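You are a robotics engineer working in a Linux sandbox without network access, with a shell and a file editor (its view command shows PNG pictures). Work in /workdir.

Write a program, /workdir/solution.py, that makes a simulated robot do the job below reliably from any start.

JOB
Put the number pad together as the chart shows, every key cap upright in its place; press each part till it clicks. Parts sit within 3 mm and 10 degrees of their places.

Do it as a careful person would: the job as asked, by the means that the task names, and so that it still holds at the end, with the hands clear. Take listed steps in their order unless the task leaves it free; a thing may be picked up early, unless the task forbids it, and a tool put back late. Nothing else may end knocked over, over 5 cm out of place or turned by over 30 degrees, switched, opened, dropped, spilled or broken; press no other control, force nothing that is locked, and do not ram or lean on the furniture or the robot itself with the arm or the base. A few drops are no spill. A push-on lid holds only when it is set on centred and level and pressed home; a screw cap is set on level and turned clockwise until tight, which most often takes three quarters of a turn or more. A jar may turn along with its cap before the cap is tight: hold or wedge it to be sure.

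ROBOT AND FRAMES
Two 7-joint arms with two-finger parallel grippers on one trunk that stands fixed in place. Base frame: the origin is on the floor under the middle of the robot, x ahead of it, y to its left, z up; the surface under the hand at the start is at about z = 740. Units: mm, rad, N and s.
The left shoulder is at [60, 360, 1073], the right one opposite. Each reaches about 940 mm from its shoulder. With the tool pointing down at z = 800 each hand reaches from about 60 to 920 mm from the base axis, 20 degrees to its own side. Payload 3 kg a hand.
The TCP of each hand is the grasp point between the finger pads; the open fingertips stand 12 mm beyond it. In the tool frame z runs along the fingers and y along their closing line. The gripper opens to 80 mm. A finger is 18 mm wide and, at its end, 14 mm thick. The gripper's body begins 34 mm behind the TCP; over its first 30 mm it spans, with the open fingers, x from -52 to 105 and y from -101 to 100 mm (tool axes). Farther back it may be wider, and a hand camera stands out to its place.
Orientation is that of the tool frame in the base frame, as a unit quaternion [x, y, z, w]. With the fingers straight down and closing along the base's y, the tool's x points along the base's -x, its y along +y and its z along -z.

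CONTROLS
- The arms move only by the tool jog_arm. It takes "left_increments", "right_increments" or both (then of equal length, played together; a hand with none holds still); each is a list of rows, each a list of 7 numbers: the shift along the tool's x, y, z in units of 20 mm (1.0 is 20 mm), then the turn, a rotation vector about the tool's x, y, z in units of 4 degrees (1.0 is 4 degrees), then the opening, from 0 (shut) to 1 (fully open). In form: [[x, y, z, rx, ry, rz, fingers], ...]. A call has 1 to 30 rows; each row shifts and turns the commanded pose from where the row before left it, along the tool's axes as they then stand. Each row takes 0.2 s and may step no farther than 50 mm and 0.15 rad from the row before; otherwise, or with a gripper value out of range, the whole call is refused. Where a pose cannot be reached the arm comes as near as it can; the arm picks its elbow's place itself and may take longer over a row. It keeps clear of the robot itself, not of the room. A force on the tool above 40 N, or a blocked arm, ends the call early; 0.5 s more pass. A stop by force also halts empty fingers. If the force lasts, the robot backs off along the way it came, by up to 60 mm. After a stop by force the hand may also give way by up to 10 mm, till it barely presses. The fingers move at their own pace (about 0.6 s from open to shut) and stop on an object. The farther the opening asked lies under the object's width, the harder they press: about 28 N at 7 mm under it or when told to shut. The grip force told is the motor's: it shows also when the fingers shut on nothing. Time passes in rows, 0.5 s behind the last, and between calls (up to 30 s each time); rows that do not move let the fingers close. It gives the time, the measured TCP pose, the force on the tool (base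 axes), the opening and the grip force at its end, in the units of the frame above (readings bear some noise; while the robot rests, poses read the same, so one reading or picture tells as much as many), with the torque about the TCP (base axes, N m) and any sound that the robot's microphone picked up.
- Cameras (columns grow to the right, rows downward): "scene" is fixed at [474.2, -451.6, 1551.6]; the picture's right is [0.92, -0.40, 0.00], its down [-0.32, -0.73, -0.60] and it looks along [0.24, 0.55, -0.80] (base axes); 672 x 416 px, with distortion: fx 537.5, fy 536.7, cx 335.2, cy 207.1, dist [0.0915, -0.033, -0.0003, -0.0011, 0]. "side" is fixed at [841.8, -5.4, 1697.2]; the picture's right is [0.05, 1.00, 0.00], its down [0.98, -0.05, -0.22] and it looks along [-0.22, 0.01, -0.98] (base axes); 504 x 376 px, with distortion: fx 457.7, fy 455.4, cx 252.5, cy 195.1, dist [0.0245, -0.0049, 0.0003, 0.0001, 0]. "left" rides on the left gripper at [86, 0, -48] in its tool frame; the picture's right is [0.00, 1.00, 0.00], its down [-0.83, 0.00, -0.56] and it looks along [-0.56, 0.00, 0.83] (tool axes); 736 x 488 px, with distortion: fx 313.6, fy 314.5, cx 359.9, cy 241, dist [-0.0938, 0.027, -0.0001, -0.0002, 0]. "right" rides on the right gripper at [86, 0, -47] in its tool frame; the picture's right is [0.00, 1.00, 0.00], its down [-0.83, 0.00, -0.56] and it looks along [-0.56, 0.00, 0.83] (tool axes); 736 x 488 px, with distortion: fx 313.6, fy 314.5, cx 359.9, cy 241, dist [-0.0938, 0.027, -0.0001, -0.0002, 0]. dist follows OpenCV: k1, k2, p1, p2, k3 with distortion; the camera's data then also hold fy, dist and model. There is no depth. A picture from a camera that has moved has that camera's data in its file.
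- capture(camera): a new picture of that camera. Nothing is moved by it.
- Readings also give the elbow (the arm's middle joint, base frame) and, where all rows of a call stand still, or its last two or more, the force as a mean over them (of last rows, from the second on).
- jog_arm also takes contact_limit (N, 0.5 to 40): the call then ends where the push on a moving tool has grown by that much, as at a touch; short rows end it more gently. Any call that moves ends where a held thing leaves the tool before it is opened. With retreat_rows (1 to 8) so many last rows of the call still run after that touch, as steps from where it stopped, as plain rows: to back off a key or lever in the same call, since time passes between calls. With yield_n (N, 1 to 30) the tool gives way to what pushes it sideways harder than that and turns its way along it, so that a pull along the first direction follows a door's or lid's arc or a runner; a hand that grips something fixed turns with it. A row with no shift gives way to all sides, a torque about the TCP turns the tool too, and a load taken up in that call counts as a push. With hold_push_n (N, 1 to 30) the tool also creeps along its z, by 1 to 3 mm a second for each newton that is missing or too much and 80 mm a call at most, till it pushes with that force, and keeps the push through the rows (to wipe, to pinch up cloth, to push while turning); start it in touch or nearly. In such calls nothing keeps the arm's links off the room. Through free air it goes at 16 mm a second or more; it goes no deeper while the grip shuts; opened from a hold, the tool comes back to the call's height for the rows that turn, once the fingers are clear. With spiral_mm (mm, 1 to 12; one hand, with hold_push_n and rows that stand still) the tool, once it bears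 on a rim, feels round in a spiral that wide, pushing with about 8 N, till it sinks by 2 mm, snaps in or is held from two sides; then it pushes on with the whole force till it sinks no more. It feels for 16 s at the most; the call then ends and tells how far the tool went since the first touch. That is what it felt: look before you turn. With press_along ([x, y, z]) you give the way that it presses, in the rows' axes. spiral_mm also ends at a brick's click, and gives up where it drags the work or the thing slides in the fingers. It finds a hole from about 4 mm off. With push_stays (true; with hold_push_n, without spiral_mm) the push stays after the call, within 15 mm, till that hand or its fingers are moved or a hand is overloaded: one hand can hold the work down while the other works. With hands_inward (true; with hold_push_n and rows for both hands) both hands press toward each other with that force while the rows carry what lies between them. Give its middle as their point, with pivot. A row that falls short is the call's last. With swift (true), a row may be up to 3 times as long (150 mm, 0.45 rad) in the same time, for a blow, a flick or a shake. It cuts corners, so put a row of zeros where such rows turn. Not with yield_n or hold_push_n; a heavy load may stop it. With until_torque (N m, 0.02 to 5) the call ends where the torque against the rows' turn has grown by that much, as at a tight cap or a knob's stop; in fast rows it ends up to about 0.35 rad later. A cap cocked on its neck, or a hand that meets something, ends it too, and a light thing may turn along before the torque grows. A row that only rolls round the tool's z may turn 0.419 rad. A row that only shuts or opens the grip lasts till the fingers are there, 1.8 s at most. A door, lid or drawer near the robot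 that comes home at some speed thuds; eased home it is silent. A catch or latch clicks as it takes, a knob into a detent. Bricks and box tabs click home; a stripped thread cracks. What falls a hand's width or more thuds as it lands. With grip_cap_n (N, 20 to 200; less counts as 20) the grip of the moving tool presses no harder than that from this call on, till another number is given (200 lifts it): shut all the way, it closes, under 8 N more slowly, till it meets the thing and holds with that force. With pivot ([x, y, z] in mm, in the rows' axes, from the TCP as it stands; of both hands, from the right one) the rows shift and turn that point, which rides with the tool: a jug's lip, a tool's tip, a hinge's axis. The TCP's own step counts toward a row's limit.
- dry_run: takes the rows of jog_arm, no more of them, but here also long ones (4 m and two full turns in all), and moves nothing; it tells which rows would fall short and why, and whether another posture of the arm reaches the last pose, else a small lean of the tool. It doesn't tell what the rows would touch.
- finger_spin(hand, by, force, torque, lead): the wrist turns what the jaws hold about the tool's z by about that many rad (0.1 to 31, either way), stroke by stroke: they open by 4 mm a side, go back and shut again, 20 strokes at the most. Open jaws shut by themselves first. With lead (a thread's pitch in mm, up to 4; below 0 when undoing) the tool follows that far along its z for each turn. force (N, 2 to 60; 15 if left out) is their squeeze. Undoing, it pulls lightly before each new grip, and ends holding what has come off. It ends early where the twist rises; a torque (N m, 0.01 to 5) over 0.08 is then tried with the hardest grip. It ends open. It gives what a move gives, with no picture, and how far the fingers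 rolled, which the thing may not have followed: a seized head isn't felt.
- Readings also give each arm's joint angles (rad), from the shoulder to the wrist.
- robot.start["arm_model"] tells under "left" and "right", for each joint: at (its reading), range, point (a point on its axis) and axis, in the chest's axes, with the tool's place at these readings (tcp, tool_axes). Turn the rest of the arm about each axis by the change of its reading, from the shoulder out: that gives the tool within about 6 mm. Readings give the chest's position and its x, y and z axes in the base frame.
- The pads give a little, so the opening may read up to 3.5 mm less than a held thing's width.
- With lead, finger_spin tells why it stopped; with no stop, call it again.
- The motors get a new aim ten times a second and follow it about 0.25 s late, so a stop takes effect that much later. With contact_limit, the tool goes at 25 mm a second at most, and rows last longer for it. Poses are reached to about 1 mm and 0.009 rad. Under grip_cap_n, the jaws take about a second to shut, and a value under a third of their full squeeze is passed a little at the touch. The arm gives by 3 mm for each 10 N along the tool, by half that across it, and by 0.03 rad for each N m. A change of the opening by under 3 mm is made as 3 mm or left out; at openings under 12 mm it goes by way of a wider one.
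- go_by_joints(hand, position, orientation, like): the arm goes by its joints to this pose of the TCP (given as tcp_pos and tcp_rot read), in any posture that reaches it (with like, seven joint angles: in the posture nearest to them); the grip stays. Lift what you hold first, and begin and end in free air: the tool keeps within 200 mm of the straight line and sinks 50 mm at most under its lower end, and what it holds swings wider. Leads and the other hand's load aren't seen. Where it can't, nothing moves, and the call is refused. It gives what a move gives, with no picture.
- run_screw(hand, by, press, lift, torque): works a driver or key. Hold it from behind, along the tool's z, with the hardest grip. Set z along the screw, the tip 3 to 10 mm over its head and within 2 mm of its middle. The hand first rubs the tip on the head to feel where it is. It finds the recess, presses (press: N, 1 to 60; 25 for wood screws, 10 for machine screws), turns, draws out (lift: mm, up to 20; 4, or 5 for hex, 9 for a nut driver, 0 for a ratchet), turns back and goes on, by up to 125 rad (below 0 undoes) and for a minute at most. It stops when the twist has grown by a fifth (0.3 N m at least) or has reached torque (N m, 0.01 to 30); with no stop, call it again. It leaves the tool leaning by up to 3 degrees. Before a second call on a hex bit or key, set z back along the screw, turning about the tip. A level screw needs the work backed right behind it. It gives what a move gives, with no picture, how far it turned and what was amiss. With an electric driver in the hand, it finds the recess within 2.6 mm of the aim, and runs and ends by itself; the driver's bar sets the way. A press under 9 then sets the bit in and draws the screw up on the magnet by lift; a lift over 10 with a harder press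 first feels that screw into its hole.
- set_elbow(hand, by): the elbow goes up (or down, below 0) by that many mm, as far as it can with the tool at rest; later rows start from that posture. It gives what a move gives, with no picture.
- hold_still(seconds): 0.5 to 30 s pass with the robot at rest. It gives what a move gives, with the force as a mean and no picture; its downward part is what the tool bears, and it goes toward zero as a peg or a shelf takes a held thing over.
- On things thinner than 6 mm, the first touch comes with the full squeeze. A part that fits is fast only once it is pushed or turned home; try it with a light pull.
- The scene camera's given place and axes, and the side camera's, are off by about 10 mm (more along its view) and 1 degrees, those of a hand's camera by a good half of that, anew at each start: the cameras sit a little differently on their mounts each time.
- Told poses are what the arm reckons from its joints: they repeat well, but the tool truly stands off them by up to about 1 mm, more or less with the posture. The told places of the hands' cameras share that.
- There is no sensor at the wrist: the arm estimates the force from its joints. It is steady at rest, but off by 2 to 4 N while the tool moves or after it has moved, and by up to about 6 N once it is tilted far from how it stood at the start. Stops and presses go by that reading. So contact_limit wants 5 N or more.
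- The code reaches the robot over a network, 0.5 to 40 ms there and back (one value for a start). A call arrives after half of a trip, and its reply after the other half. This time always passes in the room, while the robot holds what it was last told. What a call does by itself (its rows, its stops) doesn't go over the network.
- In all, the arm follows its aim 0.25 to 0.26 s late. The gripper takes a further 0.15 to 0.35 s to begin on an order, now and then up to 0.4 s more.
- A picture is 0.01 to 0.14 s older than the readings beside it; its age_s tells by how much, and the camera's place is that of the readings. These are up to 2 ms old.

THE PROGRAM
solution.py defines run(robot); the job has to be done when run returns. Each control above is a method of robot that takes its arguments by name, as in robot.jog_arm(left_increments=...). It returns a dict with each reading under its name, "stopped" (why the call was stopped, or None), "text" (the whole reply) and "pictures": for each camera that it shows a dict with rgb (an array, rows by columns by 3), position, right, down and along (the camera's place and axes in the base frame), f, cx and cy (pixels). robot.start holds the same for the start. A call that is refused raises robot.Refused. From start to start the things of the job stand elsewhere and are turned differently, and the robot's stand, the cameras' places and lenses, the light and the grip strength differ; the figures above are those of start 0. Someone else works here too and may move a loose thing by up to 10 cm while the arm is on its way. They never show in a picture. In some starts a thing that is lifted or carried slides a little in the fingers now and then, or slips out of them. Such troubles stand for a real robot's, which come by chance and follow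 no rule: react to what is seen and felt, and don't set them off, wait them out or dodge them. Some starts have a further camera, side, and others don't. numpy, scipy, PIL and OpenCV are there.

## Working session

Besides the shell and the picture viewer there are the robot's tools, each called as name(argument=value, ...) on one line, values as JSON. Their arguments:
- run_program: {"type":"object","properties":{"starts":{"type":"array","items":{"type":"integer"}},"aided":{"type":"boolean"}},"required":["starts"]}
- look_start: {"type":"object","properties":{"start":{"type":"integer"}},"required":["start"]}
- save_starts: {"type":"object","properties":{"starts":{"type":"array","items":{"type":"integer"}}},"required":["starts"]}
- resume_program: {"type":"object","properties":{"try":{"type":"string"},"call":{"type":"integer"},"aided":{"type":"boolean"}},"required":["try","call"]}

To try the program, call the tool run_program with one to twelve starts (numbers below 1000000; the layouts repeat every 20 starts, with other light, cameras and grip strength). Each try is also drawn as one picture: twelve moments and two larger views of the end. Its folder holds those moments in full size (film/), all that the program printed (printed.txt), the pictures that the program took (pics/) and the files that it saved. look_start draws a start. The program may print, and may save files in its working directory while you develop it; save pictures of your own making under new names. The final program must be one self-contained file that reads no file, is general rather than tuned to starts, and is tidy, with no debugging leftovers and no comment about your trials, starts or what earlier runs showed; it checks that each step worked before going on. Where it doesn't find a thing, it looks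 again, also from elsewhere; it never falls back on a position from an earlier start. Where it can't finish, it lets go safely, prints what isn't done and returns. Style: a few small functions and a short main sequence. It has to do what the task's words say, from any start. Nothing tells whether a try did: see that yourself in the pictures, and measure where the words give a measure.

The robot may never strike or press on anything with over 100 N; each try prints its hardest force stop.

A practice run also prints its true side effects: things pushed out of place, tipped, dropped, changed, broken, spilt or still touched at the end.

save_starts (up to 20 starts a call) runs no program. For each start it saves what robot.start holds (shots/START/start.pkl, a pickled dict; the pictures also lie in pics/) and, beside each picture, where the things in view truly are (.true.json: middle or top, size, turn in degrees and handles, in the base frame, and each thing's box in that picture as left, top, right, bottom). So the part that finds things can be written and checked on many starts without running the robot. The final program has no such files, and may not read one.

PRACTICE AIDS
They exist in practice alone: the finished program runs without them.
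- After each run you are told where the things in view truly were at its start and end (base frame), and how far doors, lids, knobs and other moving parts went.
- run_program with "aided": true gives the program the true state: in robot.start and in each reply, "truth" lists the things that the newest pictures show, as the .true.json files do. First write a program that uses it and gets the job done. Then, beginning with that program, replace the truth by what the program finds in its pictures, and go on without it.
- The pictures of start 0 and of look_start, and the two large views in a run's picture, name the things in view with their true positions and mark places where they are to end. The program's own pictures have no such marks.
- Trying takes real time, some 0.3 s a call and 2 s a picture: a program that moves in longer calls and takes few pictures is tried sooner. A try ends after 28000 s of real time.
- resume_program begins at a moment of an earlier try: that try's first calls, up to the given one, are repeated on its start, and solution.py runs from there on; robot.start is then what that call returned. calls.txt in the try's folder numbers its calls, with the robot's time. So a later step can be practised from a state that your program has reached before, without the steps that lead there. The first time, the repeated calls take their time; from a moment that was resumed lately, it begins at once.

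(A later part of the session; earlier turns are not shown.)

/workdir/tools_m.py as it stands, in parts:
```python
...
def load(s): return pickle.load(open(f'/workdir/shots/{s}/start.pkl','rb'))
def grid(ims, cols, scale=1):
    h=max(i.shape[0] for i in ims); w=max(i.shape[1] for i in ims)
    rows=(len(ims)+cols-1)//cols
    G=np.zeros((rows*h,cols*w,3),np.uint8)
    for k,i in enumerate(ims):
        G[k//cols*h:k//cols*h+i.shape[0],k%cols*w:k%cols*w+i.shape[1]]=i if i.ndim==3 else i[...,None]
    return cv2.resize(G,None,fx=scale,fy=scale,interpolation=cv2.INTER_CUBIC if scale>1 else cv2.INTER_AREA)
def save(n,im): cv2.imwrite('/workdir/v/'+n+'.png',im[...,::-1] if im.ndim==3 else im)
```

```bash
cd /workdir; cat runs/011_start0/printed.txt | cut -c1-260; echo; cat dev/base0.py; echo; cat solution.py | tail -n +$(($(wc -l < dev/base0.py)+1))
```

```text
--- (0, 1)
left go [728. 113. 810.] g 24.0 err [0.2 0.  0.5] [0.   0.34 0.11] F [-1.5, 0.9, 0.1] gap 24.0 0.1 t 3.0  []
left go [727.7 112.5 800. ] g 24.0 err [0.6 0.4 0.1] [-0.12  0.34  0.15] F [0.0, -0.8, 0.8] gap 24.0 0.0 t 3.7  []
left go [727.7 112.5 762.5] g 24.0 err [ 0.4  0.1 -0.3] [-0.12  0.34  0.15] F [-0.5, 0.2, 1.1] gap 24.0 0.1 t 4.8  []
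left go [727.7 112.5 762.5] g 0 err [0.7 0.4 0.4] [-0.12  0.34  0.15] F [-0.6, -0.5, 0.0] gap 16.9 17.0 t 7.0  []
left go [727.7 112.5 815. ] g 0 err [ 0.9  0.1 -0.1] [-0.12  0.23  0.15] F [-0.6, 1.2, -1.1] gap 16.9 16.7 t 8.3  []
left go [748.4  33.2 815. ] g 0 err [0.63 0.63 0.3 ] [-0.11  0.11  0.11] F [0.2, 2.5, -0.4] gap 16.9 16.2 t 9.4  []
left go [748.4  33.2 791. ] g 0 err [ 0.53 -0.37 -0.2 ] [0.   0.11 0.11] F [1.3, -0.9, 0.9] gap 16.9 16.6 t 10.3  []
left go [748.4  33.2 785. ] g 0 err [ 0.23 -0.27  1.1 ] [-0.11  0.23  0.11] F [-0.5, -0.8, 4.6] gap 16.9 16.2 t 12.2  []
   TRUTH {'name': 'key cap', 'centre': [749.0, 33.0, 779.0], 'size': [18.0, 18.0, 10.0], 'yaw': -90.0, 'tilt': 2, 'foot_top_z': [773.0, 784.0]}
left go [748.4  33.2 785. ] g 21.6 err [ 0.13 -0.57  1.  ] [-0.23  0.11  0.  ] F [-2.4, 0.8, 3.5] gap 21.9 0.2 t 13.6  []
left go [748.4  33.2 810. ] g 21.6 err [-0.47  0.03 -0.6 ] [-0.11  0.11  0.11] F [0.5, -0.3, -1.3] gap 21.9 0.1 t 14.4  []
   TRUTH {'name': 'key cap', 'centre': [749.0, 34.0, 777.0], 'size': [18.0, 18.0, 10.0], 'yaw': -90.0, 'tilt': 0, 'foot_top_z': [772.0, 782.0]}
left go [748.4  33.2 810. ] g 0 err [-0.37  0.03 -0.6 ] [-0.11  0.11  0.11] F [0.6, -0.4, -1.8] gap 0.0 0.0 t 16.2  []
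left go [748.4  33.2 797. ] g 0 err [ 0.23 -0.67  0.7 ] [-0.23  0.11  0.11] F [0.2, -0.4, 0.2] gap 0.0 0.1 t 16.9  []
left go [748.6  33.2 795.5] g 0 err [-0.12  0.03 -0.5 ] [-0.11  0.11  0.11] F [1.0, -0.8, 1.1] gap 0.0 0.0 t 18.2  []
left go [748.9  33.2 794. ] g 0 err [ 0.43 -0.47  0.4 ] [-0.11  0.11  0.11] F [-1.5, 0.2, 0.5] gap 0.0 0.1 t 19.6  ['heard: snap']
left go [749.1  33.2 792.5] g 0 err [ 0.38 -0.17  1.9 ] [-0.23  0.23  0.11] F [-3.7, -1.3, 3.6] gap 0.0 0.1 t 20.9  []
left go [749.4  33.2 791. ] g 0 err [ 0.13 -0.17  3.4 ] [-0.23  0.11  0.11] F [-4.1, 0.2, 5.3] gap 0.0 0.1 t 22.2  []
left go [749.6  33.2 789.5] g 0 err [-0.02 -0.17  4.8 ] [-0.23  0.23  0.11] F [-6.5, -0.3, 8.8] gap 0.0 0.1 t 23.5  []
left go [749.9  33.2 788. ] g 0 err [-0.17 -0.27  6.3 ] [-0.23  0.34  0.11] F [-9.9, 1.4, 11.6] gap 0.0 0.1 t 24.8  []
left go [750.1  33.2 786.5] g 0 err [-0.32 -0.27  7.8 ] [-0.23  0.34  0.11] F [-11.7, 2.3, 15.4] gap 0.0 0.0 t 26.1  []
left go [750.4  33.2 785. ] g 0 err [-0.47 -0.57  9.  ] [-0.23  0.34  0.11] F [-12.6, 2.9, 17.2] gap 0.0 0.1 t 27.5  []
left go [750.6  33.2 783.5] g 0 err [-0.62 -0.67 10.5 ] [-0.23  0.34  0.11] F [-14.4, 3.8, 20.6] gap 0.0 0.0 t 28.8  []
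left go [750.9  33.2 782. ] g 0 err [-0.77 -0.67 12.  ] [-0.23  0.34  0.11] F [-15.3, 4.2, 22.5] gap 0.0 0.0 t 30.1  []
left go [751.1  33.2 780.5] g 0 err [-0.92 -0.67 13.4 ] [-0.23  0.34  0.11] F [-17.1, 5.3, 26.0] gap 0.0 0.0 t 31.4  []
left go [751.4  33.2 779. ] g 0 err [-0.97 -0.77 14.9 ] [-0.23  0.34  0.11] F [-18.0, 5.6, 27.8] gap 0.0 0.1 t 32.8  []
left go [748.4  33.2 810. ] g 0 err [ 0.93  0.23 -0.7 ] [-0.11  0.23  0.11] F [-0.8, -0.6, 0.5] gap 0.0 0.1 t 33.7  []
left go [748.4  33.2 810. ] g 24.0 err [ 0.93  0.03 -0.4 ] [-0.11  0.23  0.11] F [-0.9, -1.1, 0.3] gap 24.0 0.1 t 34.8  []
   TRUTH {'name': 'key cap', 'centre': [750.0, 34.0, 777.0], 'size': [18.0, 18.0, 10.0], 'yaw': -90.0, 'tilt': 0, 'foot_top_z': [772.0, 782.0]}
--- (0, 1)
left go [673. 110. 810.] g 24.0 err [ 0.8  0.4 -0.3] [-0.23  0.    0.11] F [2.4, -0.7, 1.2] gap 24.0 0.1 t 36.1  []
left go [672.7 109.5 800. ] g 24.0 err [0.9 0.  0.3] [-0.1   0.13 -0.14] F [0.0, 0.1, 1.1] gap 24.0 0.0 t 37.1  []
left go [672.7 109.5 762.5] g 24.0 err [ 1.1 -0.2 -0.1] [-0.1   0.13  0.09] F [-1.1, 0.3, -0.2] gap 24.0 0.1 t 38.2  []
left go [672.7 109.5 762.5] g 0 err [ 1.2 -0.3  0.2] [-0.1   0.13  0.09] F [-1.1, 0.2, -0.2] gap 16.9 16.9 t 40.3  []
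left go [672.7 109.5 815. ] g 0 err [ 0.7 -0.2 -0.1] [-0.1   0.13  0.09] F [-0.9, -0.3, -0.3] gap 16.9 16.8 t 41.6  []
left go [748.4  -4.9 815. ] g 0 err [ 1.03 -0.36 -0.4 ] [-0.11 -0.11 -0.23] F [-1.6, 0.9, -0.4] gap 16.9 16.4 t 43.4  []
left go [748.4  -4.9 791. ] g 0 err [ 1.73 -0.56  1.1 ] [-0.23 -0.23 -0.23] F [-0.1, -0.5, -0.7] gap 16.9 16.6 t 44.2  []
left go [748.4  -4.9 785. ] g 0 err [ 0.93 -0.16  1.5 ] [-0.11 -0.23 -0.23] F [0.4, -0.4, 3.3] gap 16.9 16.9 t 46.1  []
   TRUTH {'name': 'key cap', 'centre': [749.0, -5.0, 779.0], 'size': [18.0, 18.0, 10.0], 'yaw': -90.0, 'tilt': 2, 'foot_top_z': [774.0, 785.0]}
left go [748.4  -4.9 785. ] g 21.6 err [ 0.83 -0.06  1.5 ] [-0.11 -0.11 -0.23] F [-0.7, -0.2, 4.4] gap 21.9 0.0 t 47.4  []
left go [748.4  -4.9 810. ] g 21.6 err [ 1.03  0.34 -0.1 ] [-0.11 -0.23 -0.23] F [0.5, -0.6, -0.6] gap 21.9 0.1 t 48.3  []
   TRUTH {'name': 'key cap', 'centre': [750.0, -5.0, 777.0], 'size': [18.0, 18.0, 10.0], 'yaw': -89.0, 'tilt': 0, 'foot_top_z': [772.0, 782.0]}
left go [748.4  -4.9 810. ] g 0 err [1.13 0.34 0.  ] [-0.11 -0.23 -0.23] F [0.6, -0.8, -0.8] gap 0.0 0.2 t 50.0  []
left go [748.4  -4.9 797. ] g 0 err [1.23 0.24 0.2 ] [-0.11 -0.23 -0.23] F [-0.1, 0.3, -0.3] gap 0.0 0.2 t 50.8  []
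left go [748.6  -4.9 795.5] g 0 err [ 0.88  0.04 -0.5 ] [-0.11 -0.23 -0.23] F [-0.2, -0.9, -0.3] gap 0.0 0.1 t 52.1  []
left go [748.9  -4.9 794. ] g 0 err [ 1.53 -0.16  0.3 ] [-0.11 -0.23 -0.23] F [-0.7, 0.6, 1.4] gap 0.0 0.2 t 53.4  ['heard: snap']
left go [749.1  -4.9 792.5] g 0 err [ 1.28 -0.16  1.8 ] [-0.11 -0.23 -0.23] F [-1.9, 1.3, 4.5] gap 0.0 0.0 t 54.7  []
left go [749.4  -4.9 791. ] g 0 err [ 1.13 -0.26  3.3 ] [-0.11 -0.23 -0.23] F [-2.7, 1.7, 6.3] gap 0.0 0.0 t 56.0  []
left go [749.6  -4.9 789.5] g 0 err [ 0.88 -0.26  4.7 ] [-0.11 -0.23 -0.23] F [-4.5, 2.8, 9.6] gap 0.0 0.0 t 57.4  []
left go [749.9  -4.9 788. ] g 0 err [ 1.03 -0.56  6.3 ] [-0.23 -0.11 -0.23] F [-7.3, 1.9, 11.0] gap 0.0 0.9 t 58.7  []
left go [750.1  -4.9 786.5] g 0 err [ 0.78 -0.56  7.8 ] [-0.23 -0.11 -0.23] F [-7.3, 1.9, 13.9] gap 0.0 0.2 t 60.0  []
left go [750.4  -4.9 785. ] g 0 err [ 1.03 -0.66  9.3 ] [-0.23 -0.11 -0.23] F [-10.5, 3.4, 16.3] gap 0.0 0.7 t 61.3  []
left go [750.6  -4.9 783.5] g 0 err [ 0.78 -0.66 10.7 ] [-0.23 -0.11 -0.23] F [-10.6, 3.5, 19.3] gap 0.0 0.1 t 62.6  []
left go [750.9  -4.9 782. ] g 0 err [ 0.53 -0.66 12.2 ] [-0.23 -0.11 -0.23] F [-11.5, 4.1, 21.0] gap 0.0 0.2 t 64.0  []
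left go [751.1  -4.9 780.5] g 0 err [ 0.48 -0.76 13.7 ] [-0.11  0.   -0.23] F [-16.6, 6.7, 25.6] gap 0.0 0.7 t 65.3  []
left go [751.4  -4.9 779. ] g 0 err [ 0.33 -0.86 15.1 ] [-0.11  0.   -0.23] F [-17.5, 7.0, 27.3] gap 0.0 0.8 t 66.6  []
left go [748.4  -4.9 810. ] g 0 err [ 1.43 -0.06 -0.8 ] [-0.11 -0.23 -0.23] F [0.5, -0.4, 0.8] gap 0.0 0.1 t 67.7  []
left go [748.4  -4.9 810. ] g 24.0 err [ 1.63 -0.46  0.2 ] [-0.11 -0.23 -0.23] F [-0.2, 0.1, -0.4] gap 24.0 0.1 t 68.8  []
   TRUTH {'name': 'key cap', 'centre': [751.0, -5.0, 777.0], 'size': [18.0, 18.0, 10.0], 'yaw': -89.0, 'tilt': 0, 'foot_top_z': [772.0, 782.0]}
--- (0, 1)
left go [730. 169. 810.] g 24.0 err [0.8 0.3 0. ] [-0.34 -0.23 -0.23] F [0.2, -1.7, -0.1] gap 24.0 0.0 t 70.5  []
left go [730.7 168.5 800. ] g 24.0 err [ 1.7 -0.3 -0.2] [ 0.02  0.11 -0.01] F [-0.3, 0.4, 0.7] gap 24.0 0.1 t 71.9  []
left go [730.7 168.5 762.5] g 24.0 err [ 1.5 -0.2 -0.1] [0.02 0.11 0.21] F [0.7, -1.1, -0.2] gap 24.0 0.1 t 73.0  []
left go [730.7 168.5 762.5] g 0 err [ 1.7 -0.3  0.4] [0.02 0.11 0.21] F [0.0, -0.9, 1.1] gap 16.8 17.3 t 75.3  []
left go [730.7 168.5 815. ] g 0 err [ 1.2  0.1 -0.2] [0.02 0.11 0.21] F [-0.8, -0.4, -0.6] gap 16.8 17.6 t 76.6  []
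left go [729.3  14.1 815. ] g 0 err [1.88 0.48 0.  ] [ 0.11  0.   -0.34] F [-0.2, 1.1, -0.5] gap 16.8 17.2 t 78.3  []
left go [729.3  14.1 791. ] g 0 err [ 1.28 -0.31  0.3 ] [0.   0.11 0.11] F [-0.4, 0.4, -1.4] gap 16.8 17.4 t 79.2  []
left go [729.3  14.1 785. ] g 0 err [ 1.68 -0.21  1.5 ] [0.   0.11 0.23] F [0.5, -0.2, 3.1] gap 16.8 18.2 t 81.2  []
   TRUTH {'name': 'key cap', 'centre': [730.0, 15.0, 779.0], 'size': [18.0, 18.0, 10.0], 'yaw': -90.0, 'tilt': 2, 'foot_top_z': [774.0, 785.0]}
left go [729.3  14.1 785. ] g 21.6 err [ 1.78 -0.62  1.4 ] [0.   0.   0.23] F [0.7, -0.8, 5.0] gap 22.6 1.7 t 82.7  []
left go [729.3  14.1 810. ] g 21.6 err [ 1.88 -0.02 -1.1 ] [0.   0.11 0.23] F [0.3, -0.2, -1.8] gap 21.8 0.0 t 83.4  []
   TRUTH {'name': 'key cap', 'centre': [731.0, 14.0, 777.0], 'size': [18.0, 18.0, 10.0], 'yaw': -90.0, 'tilt': 0, 'foot_top_z': [772.0, 782.0]}
left go [729.3  14.1 810. ] g 0 err [ 1.98 -0.02 -0.9 ] [0.   0.11 0.23] F [0.6, 0.3, -0.9] gap 0.0 0.1 t 85.4  []
left go [729.3  14.1 797. ] g 0 err [ 2.18 -0.31  0.7 ] [0.   0.   0.23] F [0.3, 0.0, -0.8] gap 0.0 0.0 t 86.1  []
left go [729.6  14.1 795.5] g 0 err [ 1.63 -0.21 -0.6 ] [0.   0.11 0.23] F [0.1, -0.2, -0.2] gap 0.0 0.0 t 87.4  []
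left go [729.8  14.1 794. ] g 0 err [ 1.48 -0.21  0.4 ] [0.   0.11 0.23] F [-0.2, -1.0, 1.5] gap 0.0 0.1 t 88.7  ['heard: snap']
left go [730.1  14.1 792.5] g 0 err [ 1.23 -0.21  1.9 ] [0.   0.11 0.23] F [-1.5, -0.3, 4.3] gap 0.0 0.1 t 90.0  []
left go [730.3  14.1 791. ] g 0 err [ 1.18 -0.12  3.1 ] [0.   0.23 0.11] F [-6.5, 0.5, 8.8] gap 0.0 0.1 t 91.4  []
left go [730.6  14.1 789.5] g 0 err [ 1.13 -0.12  4.6 ] [0.   0.23 0.11] F [-7.4, 1.1, 10.5] gap 0.0 0.0 t 92.7  []
left go [730.8  14.1 788. ] g 0 err [ 0.88 -0.12  6.1 ] [0.   0.23 0.11] F [-8.4, 1.7, 12.3] gap 0.0 0.0 t 94.0  []
left go [731.1  14.1 786.5] g 0 err [ 0.63 -0.21  7.5 ] [0.   0.23 0.11] F [-10.1, 2.7, 16.0] gap 0.0 0.1 t 95.3  []
left go [731.3  14.1 785. ] g 0 err [ 0.48 -0.21  9.  ] [0.   0.23 0.11] F [-11.0, 3.1, 17.7] gap 0.0 0.0 t 96.7  []
left go [731.6  14.1 783.5] g 0 err [ 0.23 -0.31 10.5 ] [0.   0.23 0.11] F [-12.7, 4.1, 21.2] gap 0.0 0.1 t 98.0  []
left go [731.8  14.1 782. ] g 0 err [ 0.38 -0.62 12.1 ] [0.   0.34 0.11] F [-16.2, 5.8, 23.9] gap 0.0 0.0 t 99.3  []
left go [732.1  14.1 780.5] g 0 err [ 0.43 -0.81 13.5 ] [0.   0.34 0.11] F [-18.3, 7.0, 27.5] gap 0.0 0.1 t 100.6  []
left go [732.3  14.1 779. ] g 0 err [ 0.28 -0.81 15.  ] [0.   0.34 0.11] F [-20.0, 6.1, 29.3] gap 0.0 0.3 t 101.9  []
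left go [729.3  14.1 810. ] g 0 err [ 2.58 -0.42 -0.8 ] [0.   0.11 0.23] F [0.5, -0.2, -0.7] gap 0.0 0.2 t 102.8  []
left go [729.3  14.1 810. ] g 24.0 err [ 2.48 -0.31 -0.8 ] [0.   0.11 0.23] F [0.6, -0.6, -0.1] gap 24.0 0.1 t 104.0  []
   TRUTH {'name': 'key cap', 'centre': [731.0, 14.0, 777.0], 'size': [18.0, 18.0, 10.0], 'yaw': -90.0, 'tilt': 0, 'foot_top_z': [772.0, 782.0]}
left go [672. 168. 810.] g 24.0 err [ 0.8 -0.2  0.4] [-0.11  0.    0.23] F [0.6, -1.5, -1.6] gap 24.0 0.0 t 105.7  []
left go [671.7 167.5 800. ] g 24.0 err [ 1.9 -0.2  0. ] [0.   0.   0.17] F [0.6, 1.3, 1.2] gap 24.0 0.1 t 106.5  []
left go [671.7 167.5 762.5] g 24.0 err [ 1.4 -0.2 -0.3] [0.   0.11 0.17] F [-0.7, -0.2, 1.7] gap 24.0 0.1 t 107.6  []
left go [671.7 167.5 762.5] g 0 err [ 1.3 -0.1 -0.3] [0.   0.11 0.17] F [0.0, -0.2, 0.3] gap 16.9 16.5 t 109.9  []
left go [671.7 167.5 850. ] g 0 err [ 1.5 -0.1 -0.4] [0.   0.11 0.17] F [-1.6, 0.0, -0.6] gap 16.9 16.7 t 111.4  []
left go [ 600.   40. 1000.] g 0 err [ 1.8  0.4 -0.1] [-0.18  0.16  0.01] F [0.3, 2.1, 0.9] gap 16.9 16.6 t 114.5  []
right go [ 600. -150. 1080.] g 80 err [0.1 0.5 0.5] [ 0.02 -0.08  0.23] F [-0.3, 0.4, -0.8] gap 80.0 0.0 t 118.0  []
right go [ 600.  -60. 1070.] g 80 err [-0.3  0.8 -0.7] [-0.08 -0.08 -0.02] F [0.1, 0.1, -0.4] gap 80.0 0.0 t 119.5  []

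import numpy as np, pickle, cv2
from scipy.spatial.transform import Rotation as Rot
DOWN = np.diag([-1.0, 1.0, -1.0])
def rz(a): return Rot.from_euler('z', a, degrees=True).as_matrix()
def ry(a): return Rot.from_euler('y', a, degrees=True).as_matrix()
def rx(a): return Rot.from_euler('x', a, degrees=True).as_matrix()
LOG=[]
class Arm:
    def __init__(s, robot, side):
        s.robot, s.side = robot, side
        s.r = robot.start; s.g = s.r[side+'_finger_gap']/80
        s.g=min(1,s.g)
        s.p, s.R = s.pose()
    def pose(s):
        return np.array(s.r[s.side+'_tcp_pos'],float), Rot.from_quat(s.r[s.side+'_tcp_rot']).as_matrix()
    def rows(s, p, R, g, step=30, n=None):
        rv = Rot.from_matrix(s.R.T@R).as_rotvec()
        if n is None: n = max(1,int(np.ceil(max(np.linalg.norm(p-s.p)/step, np.linalg.norm(rv)/0.12))))
        d=(p-s.p)/n; out=[]; Rc=s.R
        for i in range(n):
            out.append([*(Rc.T@d/20), *(np.degrees(rv)/n/4), g]); Rc=Rc@Rot.from_rotvec(rv/n).as_matrix()
        s.p,s.R,s.g=np.array(p,float),R,g
        return [[float(x) for x in r] for r in out]
    def go(s,p=None,R=None,g=None,step=30,n=None,still=0,**kw):
        p=s.p if p is None else np.array(p,float); R=s.R if R is None else R; g=s.g if g is None else g
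        rows=s.rows(p,R,g,step,n)+[[0,0,0,0,0,0,g]]*still
        for i in range(0,len(rows),30):
            s.r=s.robot.jog_arm(**{s.side+'_increments':rows[i:i+30]},**kw)
            if s.r['stopped']: break
        mp,mR=s.pose()
        if s.r['stopped'] and 'commanded pose is now' in s.r['stopped']: s.p,s.R=mp,mR
        print(s.side,'go',np.round(p,1),'g',round(g*80,1),'err',np.round(mp-p,2),np.round(np.degrees(Rot.from_matrix(mR@R.T).as_rotvec()),2),'F',s.r[s.side+'_force'],'gap',s.r[s.side+'_finger_gap'],s.r[s.side+'_finger_force'],'t',s.r['time_s'],s.r['stopped'] or '',[l for l in s.r['text'].split('\n') if not l.startswith(('left','right','chest','time','stop'))])
        return s.r
    def shot(s,tag=''):
        r=s.robot.capture(camera=s.side)
        LOG.append(dict(tag=tag,side=s.side,cap=r,arm={k:v for k,v in s.r.items() if k!='pictures'}))
        return r
def dump(): pickle.dump(LOG,open('log.pkl','wb'))
def reach(side,p,R):
    sh=np.array([60,360 if side=='left' else -360,1073.])
    z=R[:,2]; v=np.array(p)-207*z-sh; a=v@z; b=np.linalg.norm(v-a*z)
    return np.hypot(a,b-88)
def truth(r,near):
    t=min(r['truth'],key=lambda t:np.hypot(t['centre'][0]-near[0],t['centre'][1]-near[1]))
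    print('   TRUTH',t)
def stem(row,col): return np.array([729.32+(2-row)*19.05,3.59+(1.5-col)*19.05,0])

def find(r,x,y):
    t=min(r['truth'],key=lambda t:np.hypot(t['centre'][0]-x,t['centre'][1]-y)); return t['centre'][0],t['centre'][1],t['yaw']
def run(robot):
    np.set_printoptions(suppress=True)
    L=Arm(robot,'left'); R=Arm(robot,'right')
    for (x,y),s,off in [((728,113),stem(1,0),(0,1)),((673,110),stem(1,2),(0,1)),((730,169),stem(2,1),(0,1))]:
        print('---',off)
        L.go([x,y,810],DOWN,g=0.3,grip_cap_n=20)
        x,y,yaw=find(L.shot('hover'),x,y)
        c=np.array([x-0.3,y-0.5,0])
        L.go(c+[0,0,800],rz(yaw+90)@DOWN)
        L.go(c+[0,0,762.5],still=1)
        L.go(g=0,n=1,still=5)
        L.go(c+[0,0,815],still=2)
        s=s+[*off,0]
        L.go(s+[0,0,815],DOWN); L.shot('over')
        L.go(s+[0,0,791]);
        L.go(s+[0,0,785],n=6,still=1); truth(L.shot('low'),s)
        L.go(g=0.27,n=1,still=1); 
        L.go(s+[0,0,810]); truth(L.shot('open'),s)
        L.go(g=0,still=2)
        L.go(s+[0,0,797]);
        for i in range(12):
            r=L.go(L.p+[0.25,0,-1.5],n=3,still=1)
        L.go(s+[0,0,810],g=0); L.go(g=.3); truth(L.shot('up'),s)
    x,y=672,168
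    L.go([x,y,810],DOWN,g=0.3)
    x,y,yaw=find(L.shot('hover'),x,y)
    c=np.array([x-0.3,y-0.5,0])
    L.go(c+[0,0,800],rz(yaw+90)@DOWN)
    L.go(c+[0,0,762.5],still=1)
    L.go(g=0,n=1,still=5)
    L.go(c+[0,0,850],still=2)
    L.go([600,40,1000],rx(-80)@DOWN)
    R.go([600,-150,1080],rx(40)@rz(90)@DOWN); R.shot('under')
    R.go([600,-60,1070],rx(30)@rz(90)@DOWN); R.shot('under')
    dump()
```

```bash
cd /workdir; cat tools_m.py; cat dev/ba.py; cat dev/ba2.py; ls runs runs/011_start0 runs/011_start0/pics
```

```text
import pickle, numpy as np, cv2, json
def load(s): return pickle.load(open(f'/workdir/shots/{s}/start.pkl','rb'))
def grid(ims, cols, scale=1):
    h=max(i.shape[0] for i in ims); w=max(i.shape[1] for i in ims)
    rows=(len(ims)+cols-1)//cols
    G=np.zeros((rows*h,cols*w,3),np.uint8)
    for k,i in enumerate(ims):
        G[k//cols*h:k//cols*h+i.shape[0],k%cols*w:k%cols*w+i.shape[1]]=i if i.ndim==3 else i[...,None]
    return cv2.resize(G,None,fx=scale,fy=scale,interpolation=cv2.INTER_CUBIC if scale>1 else cv2.INTER_AREA)
def save(n,im): cv2.imwrite('/workdir/v/'+n+'.png',im[...,::-1] if im.ndim==3 else im)
import sys; sys.path.insert(0,'/workdir')
from tools_m import *
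from scipy.spatial.transform import Rotation as Rot
from scipy.optimize import least_squares
from scipy import ndimage as ndi
def KD(p): return np.array([[p['f'],0,p['cx']],[0,p['fy'],p['cy']],[0,0,1.]]), np.array(p['dist'],float)
def pose(p,x=np.zeros(6)):
    R=np.array([p['right'],p['down'],p['along']],float).T
    u,_,v=np.linalg.svd(R); R=u@v
    return np.array(p['position'])+R@x[:3], R@Rot.from_rotvec(x[3:6]).as_matrix()
def proj(p,P,x=np.zeros(6)):
    c,R=pose(p,x); Q=(np.asarray(P,float)-c)@R
    a,b=Q[...,0]/Q[...,2],Q[...,1]/Q[...,2]; k1,k2,p1,p2,k3=p['dist']; r=a*a+b*b; s=1+k1*r+k2*r*r
    return np.stack([p['f']*(a*s+2*p1*a*b+p2*(r+2*a*a))+p['cx'],p['fy']*(b*s+p1*(r+2*b*b)+2*p2*a*b)+p['cy']],-1)
def back(p,uv,z,x=np.zeros(6)):
    K,D=KD(p); n=cv2.undistortPointsIter(np.array(uv,float).reshape(-1,1,2),K,D,None,None,(3,30,1e-9)).reshape(-1,2)
    c,R=pose(p,x); d=np.c_[n,np.ones(len(n))]@R.T
    return c+d*((z-c[2])/d[:,2])[:,None]
def reds(rgb):
    f=rgb.astype(np.float32); red=f[...,0]-np.maximum(f[...,1],f[...,2])
    m=(red>22)&(f[...,1]<0.62*f[...,0])&(f[...,1]-f[...,2]<0.2*f[...,0])
    lab,n=ndi.label(m); out=[]
    for i,sl in enumerate(ndi.find_objects(lab)):
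        sl=tuple(slice(max(0,s.start-2),s.stop+2) for s in sl); mm=lab[sl]==i+1
        if not 8<mm.sum()<600: continue
        w=red[sl]*ndi.binary_dilation(mm); w=np.clip(w-0.55*w.max(),0,None)
        y,x=ndi.center_of_mass(w); out.append((x+sl[1].start,y+sl[0].start))
    return np.array(out)
if __name__=='__main__':
  L=pickle.load(open(sys.argv[1],'rb'))
  G=np.array([(0,0),(0,1),(0,2),(0,3),(1,0),(1,1),(1,2),(1.5,3),(2,0),(2,1),(2,2),(3,0),(3,1),(3,2),(3.5,3),(4,.5),(4,2),(-1.5,3.3)])
  P0=np.c_[768-G[:,0]*19,28.5-G[:,1]*19,np.full(18,776.)]
  for side in ('left','right'):
    V=[e['cap']['pictures'][side] for e in L if e['side']==side and e['tag']=='pad']
    det=[reds(p['rgb']) for p in V]
    print(np.round(back(V[0],det[0],776),1))
    x=np.zeros(6); P=P0.copy()
    b=back(V[0],det[0],776); b=b[(abs(b[:,1])<60)&(b[:,0]<820)]
    if len(b)==18:
        P=P0+b.mean(0)-P0.mean(0); P=b[[np.argmin(np.linalg.norm(b-q,axis=1)) for q in P]]
    for it in range(4):
        obs=[]
        for p,d in zip(V,det):
            u=proj(p,P,x); D=d[None]-u[:,None]
            if it==0:
                c=D.reshape(-1,2); c=c[np.linalg.norm(c,axis=1)<45]
                sc=[np.minimum(np.linalg.norm(D-s,axis=2).min(1),8).sum() for s in c]; D=D-c[np.argmin(sc)]
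            e=np.linalg.norm(D,axis=2); j=e.argmin(1); ok=e.min(1)<6; obs.append((np.where(ok)[0],d[j[ok]]))
        def res(v): return np.concatenate([(proj(p,v[6:].reshape(-1,3)[i],v[:6])-u).ravel() for p,(i,u) in zip(V,obs)])
        r=least_squares(res,np.r_[x,P.ravel()],loss='soft_l1',x_scale='jac'); x=r.x[:6]; P=r.x[6:].reshape(-1,3)
    print(side,np.round(x[:3],2),np.round(np.degrees(x[3:]),2),'rms',r.fun.std(),[len(i) for i,u in obs]); print(np.round(P,2))
    for p,(i,u) in zip(V,obs):
        e=proj(p,P[i],x)-u; print(np.round(e.mean(0),2),np.round(e.std(0),2))
    pickle.dump((x,P),open(f'/workdir/dev/cal_{side}.pkl','wb'))
from ba import *
L=pickle.load(open('/workdir/runs/004_start0/log.pkl','rb'))
G=np.array([(0,0),(0,1),(0,2),(0,3),(1,0),(1,1),(1,2),(1.5,3),(2,0),(2,1),(2,2),(3,0),(3,1),(3,2),(3.5,3),(4,.5),(4,2)])
for side in ('left','right'):
  for pitch in (19.0,19.05):
    x,P=pickle.load(open(f'/workdir/dev/cal_{side}.pkl','rb'))
    V=[e['cap']['pictures'][side] for e in L if e['side']==side and e['tag']=='pad']
    obs=[]
    for p in V:
        d=reds(p['rgb']); u=proj(p,P,x); obs.append(d[np.linalg.norm(d[None]-u[:,None],axis=2).argmin(1)])
    def pts(v): 
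        Q=np.c_[(2-G[:,0])*pitch,(1.5-G[:,1])*pitch,np.zeros(17)]; Q=np.r_[Q,[v[10:13]]]
        return Q@Rot.from_euler('z',v[9]).as_matrix().T+v[6:9]
    r=least_squares(lambda v:np.concatenate([(proj(p,pts(v),v[:6])-u).ravel() for p,u in zip(V,obs)]),np.r_[x,729,3,773,0,66,-34,-9],x_scale='jac')
    v=r.x; print(side,np.round(v[:3],2),np.round(np.degrees(v[3:6]),2),np.round(v[6:9],2),np.degrees(v[9]),np.round(v[10:],2),r.fun.std())
  pickle.dump((v[:6],pts(v)),open(f'/workdir/dev/cal2_{side}.pkl','wb'))
def ortho(p,x,c,z,half,s):
    g=np.arange(-half,half,1/s); X,Y=np.meshgrid(g,g)
    u=proj(p,np.stack([c[0]-Y,c[1]-X,np.full_like(X,z)],-1),x).astype(np.float32)
    im=cv2.remap(p['rgb'],u[...,0],u[...,1],cv2.INTER_CUBIC); im=(255*(im/255.)**0.6).astype(np.uint8)
    for k in range(0,2*half,5):
        for j in range(0,2*half,5): cv2.circle(im,(int(k*s),int(j*s)),1,(255,255,0),-1)
    return im
x,P=pickle.load(open('/workdir/dev/cal2_left.pkl','rb'))
pic=lambda i:L[i]['cap']['pictures'][L[i]['side']]
save('a',grid([ortho(pic(i),x,(785,3.5),z,50,6) for z in (764.5,760) for i in (0,4,10)],3))
save('b',grid([ortho(pic(i),x,c,760,15,15) for i,c in [(14,(728,113)),(14,(730,169)),(13,(672,168)),(13,(673,110)),(15,(787,226)),(13,(674,222)),(15,(790,111)),(15,(789,169))]],4))
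runs:
002_start13
003_start0
004_start0
005_start0
006_start0
007_start0
008_start0
009_start0
010_start0
011_start0

runs/011_start0:
calls.txt
film
film.png
log.pkl
pics
printed.txt
solution.py

runs/011_start0/pics:
000_left.json
000_left.png
000_right.json
000_right.png
000_scene.json
000_scene.png
000_side.json
000_side.png
002_left.json
002_left.png
009_left.json
009_left.png
013_left.json
013_left.png
016_left.json
016_left.png
037_left.json
037_left.png
039_left.json
039_left.png
046_left.json
046_left.png
050_left.json
050_left.png
053_left.json
053_left.png
074_left.json
074_left.png
076_left.json
076_left.png
084_left.json
084_left.png
087_left.json
087_left.png
091_left.json
091_left.png
111_left.json
111_left.png
114_left.json
114_left.png
123_right.json
123_right.png
125_right.json
125_right.png
```

```bash
cd /workdir; python -c "
from tools_m import *
L=pickle.load(open('runs/011_start0/log.pkl','rb'))
print([(i,e['tag']) for i,e in enumerate(L)])
pic=lambda i:L[i]['cap']['pictures'][L[i]['side']]['rgb']
save('a',grid([pic(i) for i in (0,1,2,3,16,17)],2))
"; cat runs/011_start0/calls.txt | head -20
```

```text
[(0, 'hover'), (1, 'over'), (2, 'low'), (3, 'open'), (4, 'up'), (5, 'hover'), (6, 'over'), (7, 'low'), (8, 'open'), (9, 'up'), (10, 'hover'), (11, 'over'), (12, 'low'), (13, 'open'), (14, 'up'), (15, 'hover'), (16, 'under'), (17, 'under')]
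1 3.0 s jog_arm
2 3.0 s capture
3 3.7 s jog_arm
4 4.8 s jog_arm
5 7.0 s jog_arm
6 8.3 s jog_arm
7 9.4 s jog_arm
8 9.4 s capture
9 10.3 s jog_arm
10 12.2 s jog_arm
11 12.2 s capture
12 13.6 s jog_arm
13 14.4 s jog_arm
14 14.5 s capture
15 16.2 s jog_arm
16 16.9 s jog_arm
17 18.2 s jog_arm
18 19.6 s jog_arm
19 20.9 s jog_arm
20 22.2 s jog_arm
```

View /workdir/v/a.png

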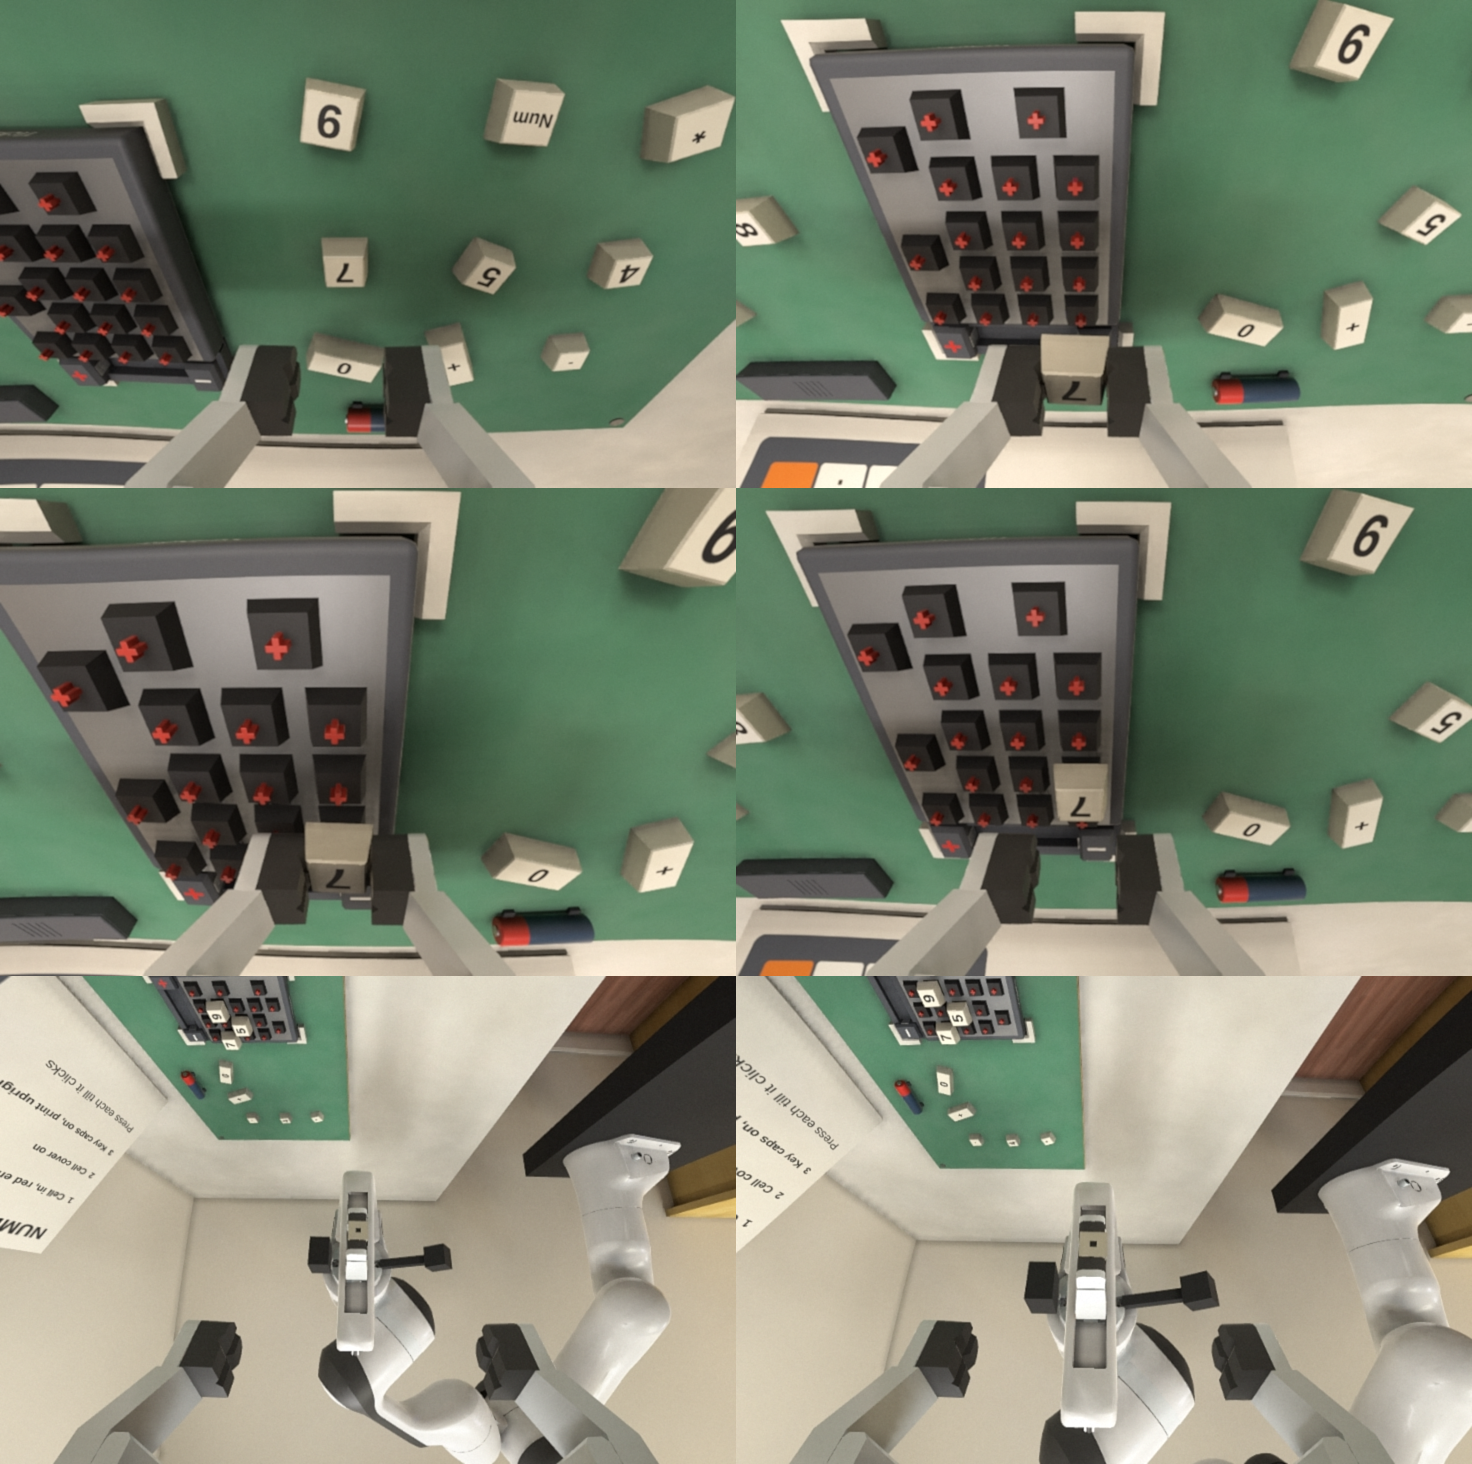

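```bash
cd /workdir; python -c "
from tools_m import *
L=pickle.load(open('runs/004_start0/log.pkl','rb'))
print([(i,e['tag'],e['side'][0]) for i,e in enumerate(L)])
pic=lambda i:L[i]['cap']['pictures'][L[i]['side']]['rgb']
g=lambda im:(255*(im/255.)**0.7).astype(np.uint8)
save('a',grid([g(pic(i)) for i in (0,4,10,12,16,len(L)-1)],2))
"; cat runs/004_start0/solution.py | tail -32
```

```text
[(0, 'pad', 'l'), (1, 'pad', 'l'), (2, 'pad', 'l'), (3, 'pad', 'l'), (4, 'pad', 'l'), (5, 'pad', 'l'), (6, 'pad', 'l'), (7, 'pad', 'l'), (8, 'pad', 'l'), (9, 'pad', 'l'), (10, 'pad', 'l'), (11, 'pad', 'l'), (12, 'pad', 'l'), (13, 'caps', 'l'), (14, 'caps', 'l'), (15, 'caps', 'l'), (16, 'far', 'l'), (17, 'pad', 'r'), (18, 'pad', 'r'), (19, 'pad', 'r'), (20, 'pad', 'r'), (21, 'pad', 'r'), (22, 'pad', 'r'), (23, 'pad', 'r'), (24, 'pad', 'r'), (25, 'pad', 'r'), (26, 'pad', 'r'), (27, 'pad', 'r'), (28, 'pad', 'r'), (29, 'pad', 'r'), (30, 'caps', 'r'), (31, 'caps', 'r'), (32, 'caps', 'r'), (33, 'far', 'r')]
def dump(): pickle.dump(LOG,open('log.pkl','wb'))
def reach(side,p,R):
    sh=np.array([60,360 if side=='left' else -360,1073.])
    z=R[:,2]; v=np.array(p)-207*z-sh; a=v@z; b=np.linalg.norm(v-a*z)
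    return np.hypot(a,b-88)
def look(A,target,yaw,tilt,dist,tag,side_tilt=0):
    R=rz(yaw)@rx(side_tilt)@ry(tilt)@DOWN
    along=R@np.array([-0.56,0,0.83])
    ray=R@np.array([-0.45,0,0.89])
    p=np.array(target)-dist*ray-R@np.array([86,0,-48.])
    if p[2]<815 or reach(A.side,p,R)>712:
        print('skip',tag,yaw,tilt,p,reach(A.side,p,R)); return
    A.go(p,R,still=1); A.shot(tag)
def run(robot):
    L=Arm(robot,'left'); R=Arm(robot,'right')
    R.go([520,-330,1000],DOWN)
    T=[740,0,775]
    for A,s in ((L,-1),(R,1)):
        A.go([680,-s*50,900],DOWN)
        for yaw,tilt,d in [(0,0,150),(0,0,200),(0,15,170),(0,-15,170),(s*45,0,160),(s*90,0,160),(s*90,-20,170),(s*90,-40,190),(s*45,-20,170),(0,0,160),(-s*30,0,160),(-s*30,-15,170),(0,-35,200),(0,0,170)]:
            look(A,T,yaw,tilt,d,'pad')
        A.go([700,-s*50,850],DOWN)
        for i in range(3): A.go(still=1)
        for i in range(6): A.go(A.p+[0.3,0,0],still=1)
        for i in range(6): A.go(A.p+[0,0.3,0],still=1)
        for i in range(6): A.go(A.p+[0,0,-0.3],still=1)
        A.go([690,-s*165,830],DOWN); A.shot('caps')
        A.go([750,-s*165,820],DOWN); A.shot('caps')
        A.go([810,-s*165,820],DOWN); A.shot('caps')
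        A.go([850,-s*135,810],ry(-12)@DOWN); A.shot('far')
        A.go([520,-s*330,1000],DOWN)
    dump()
```

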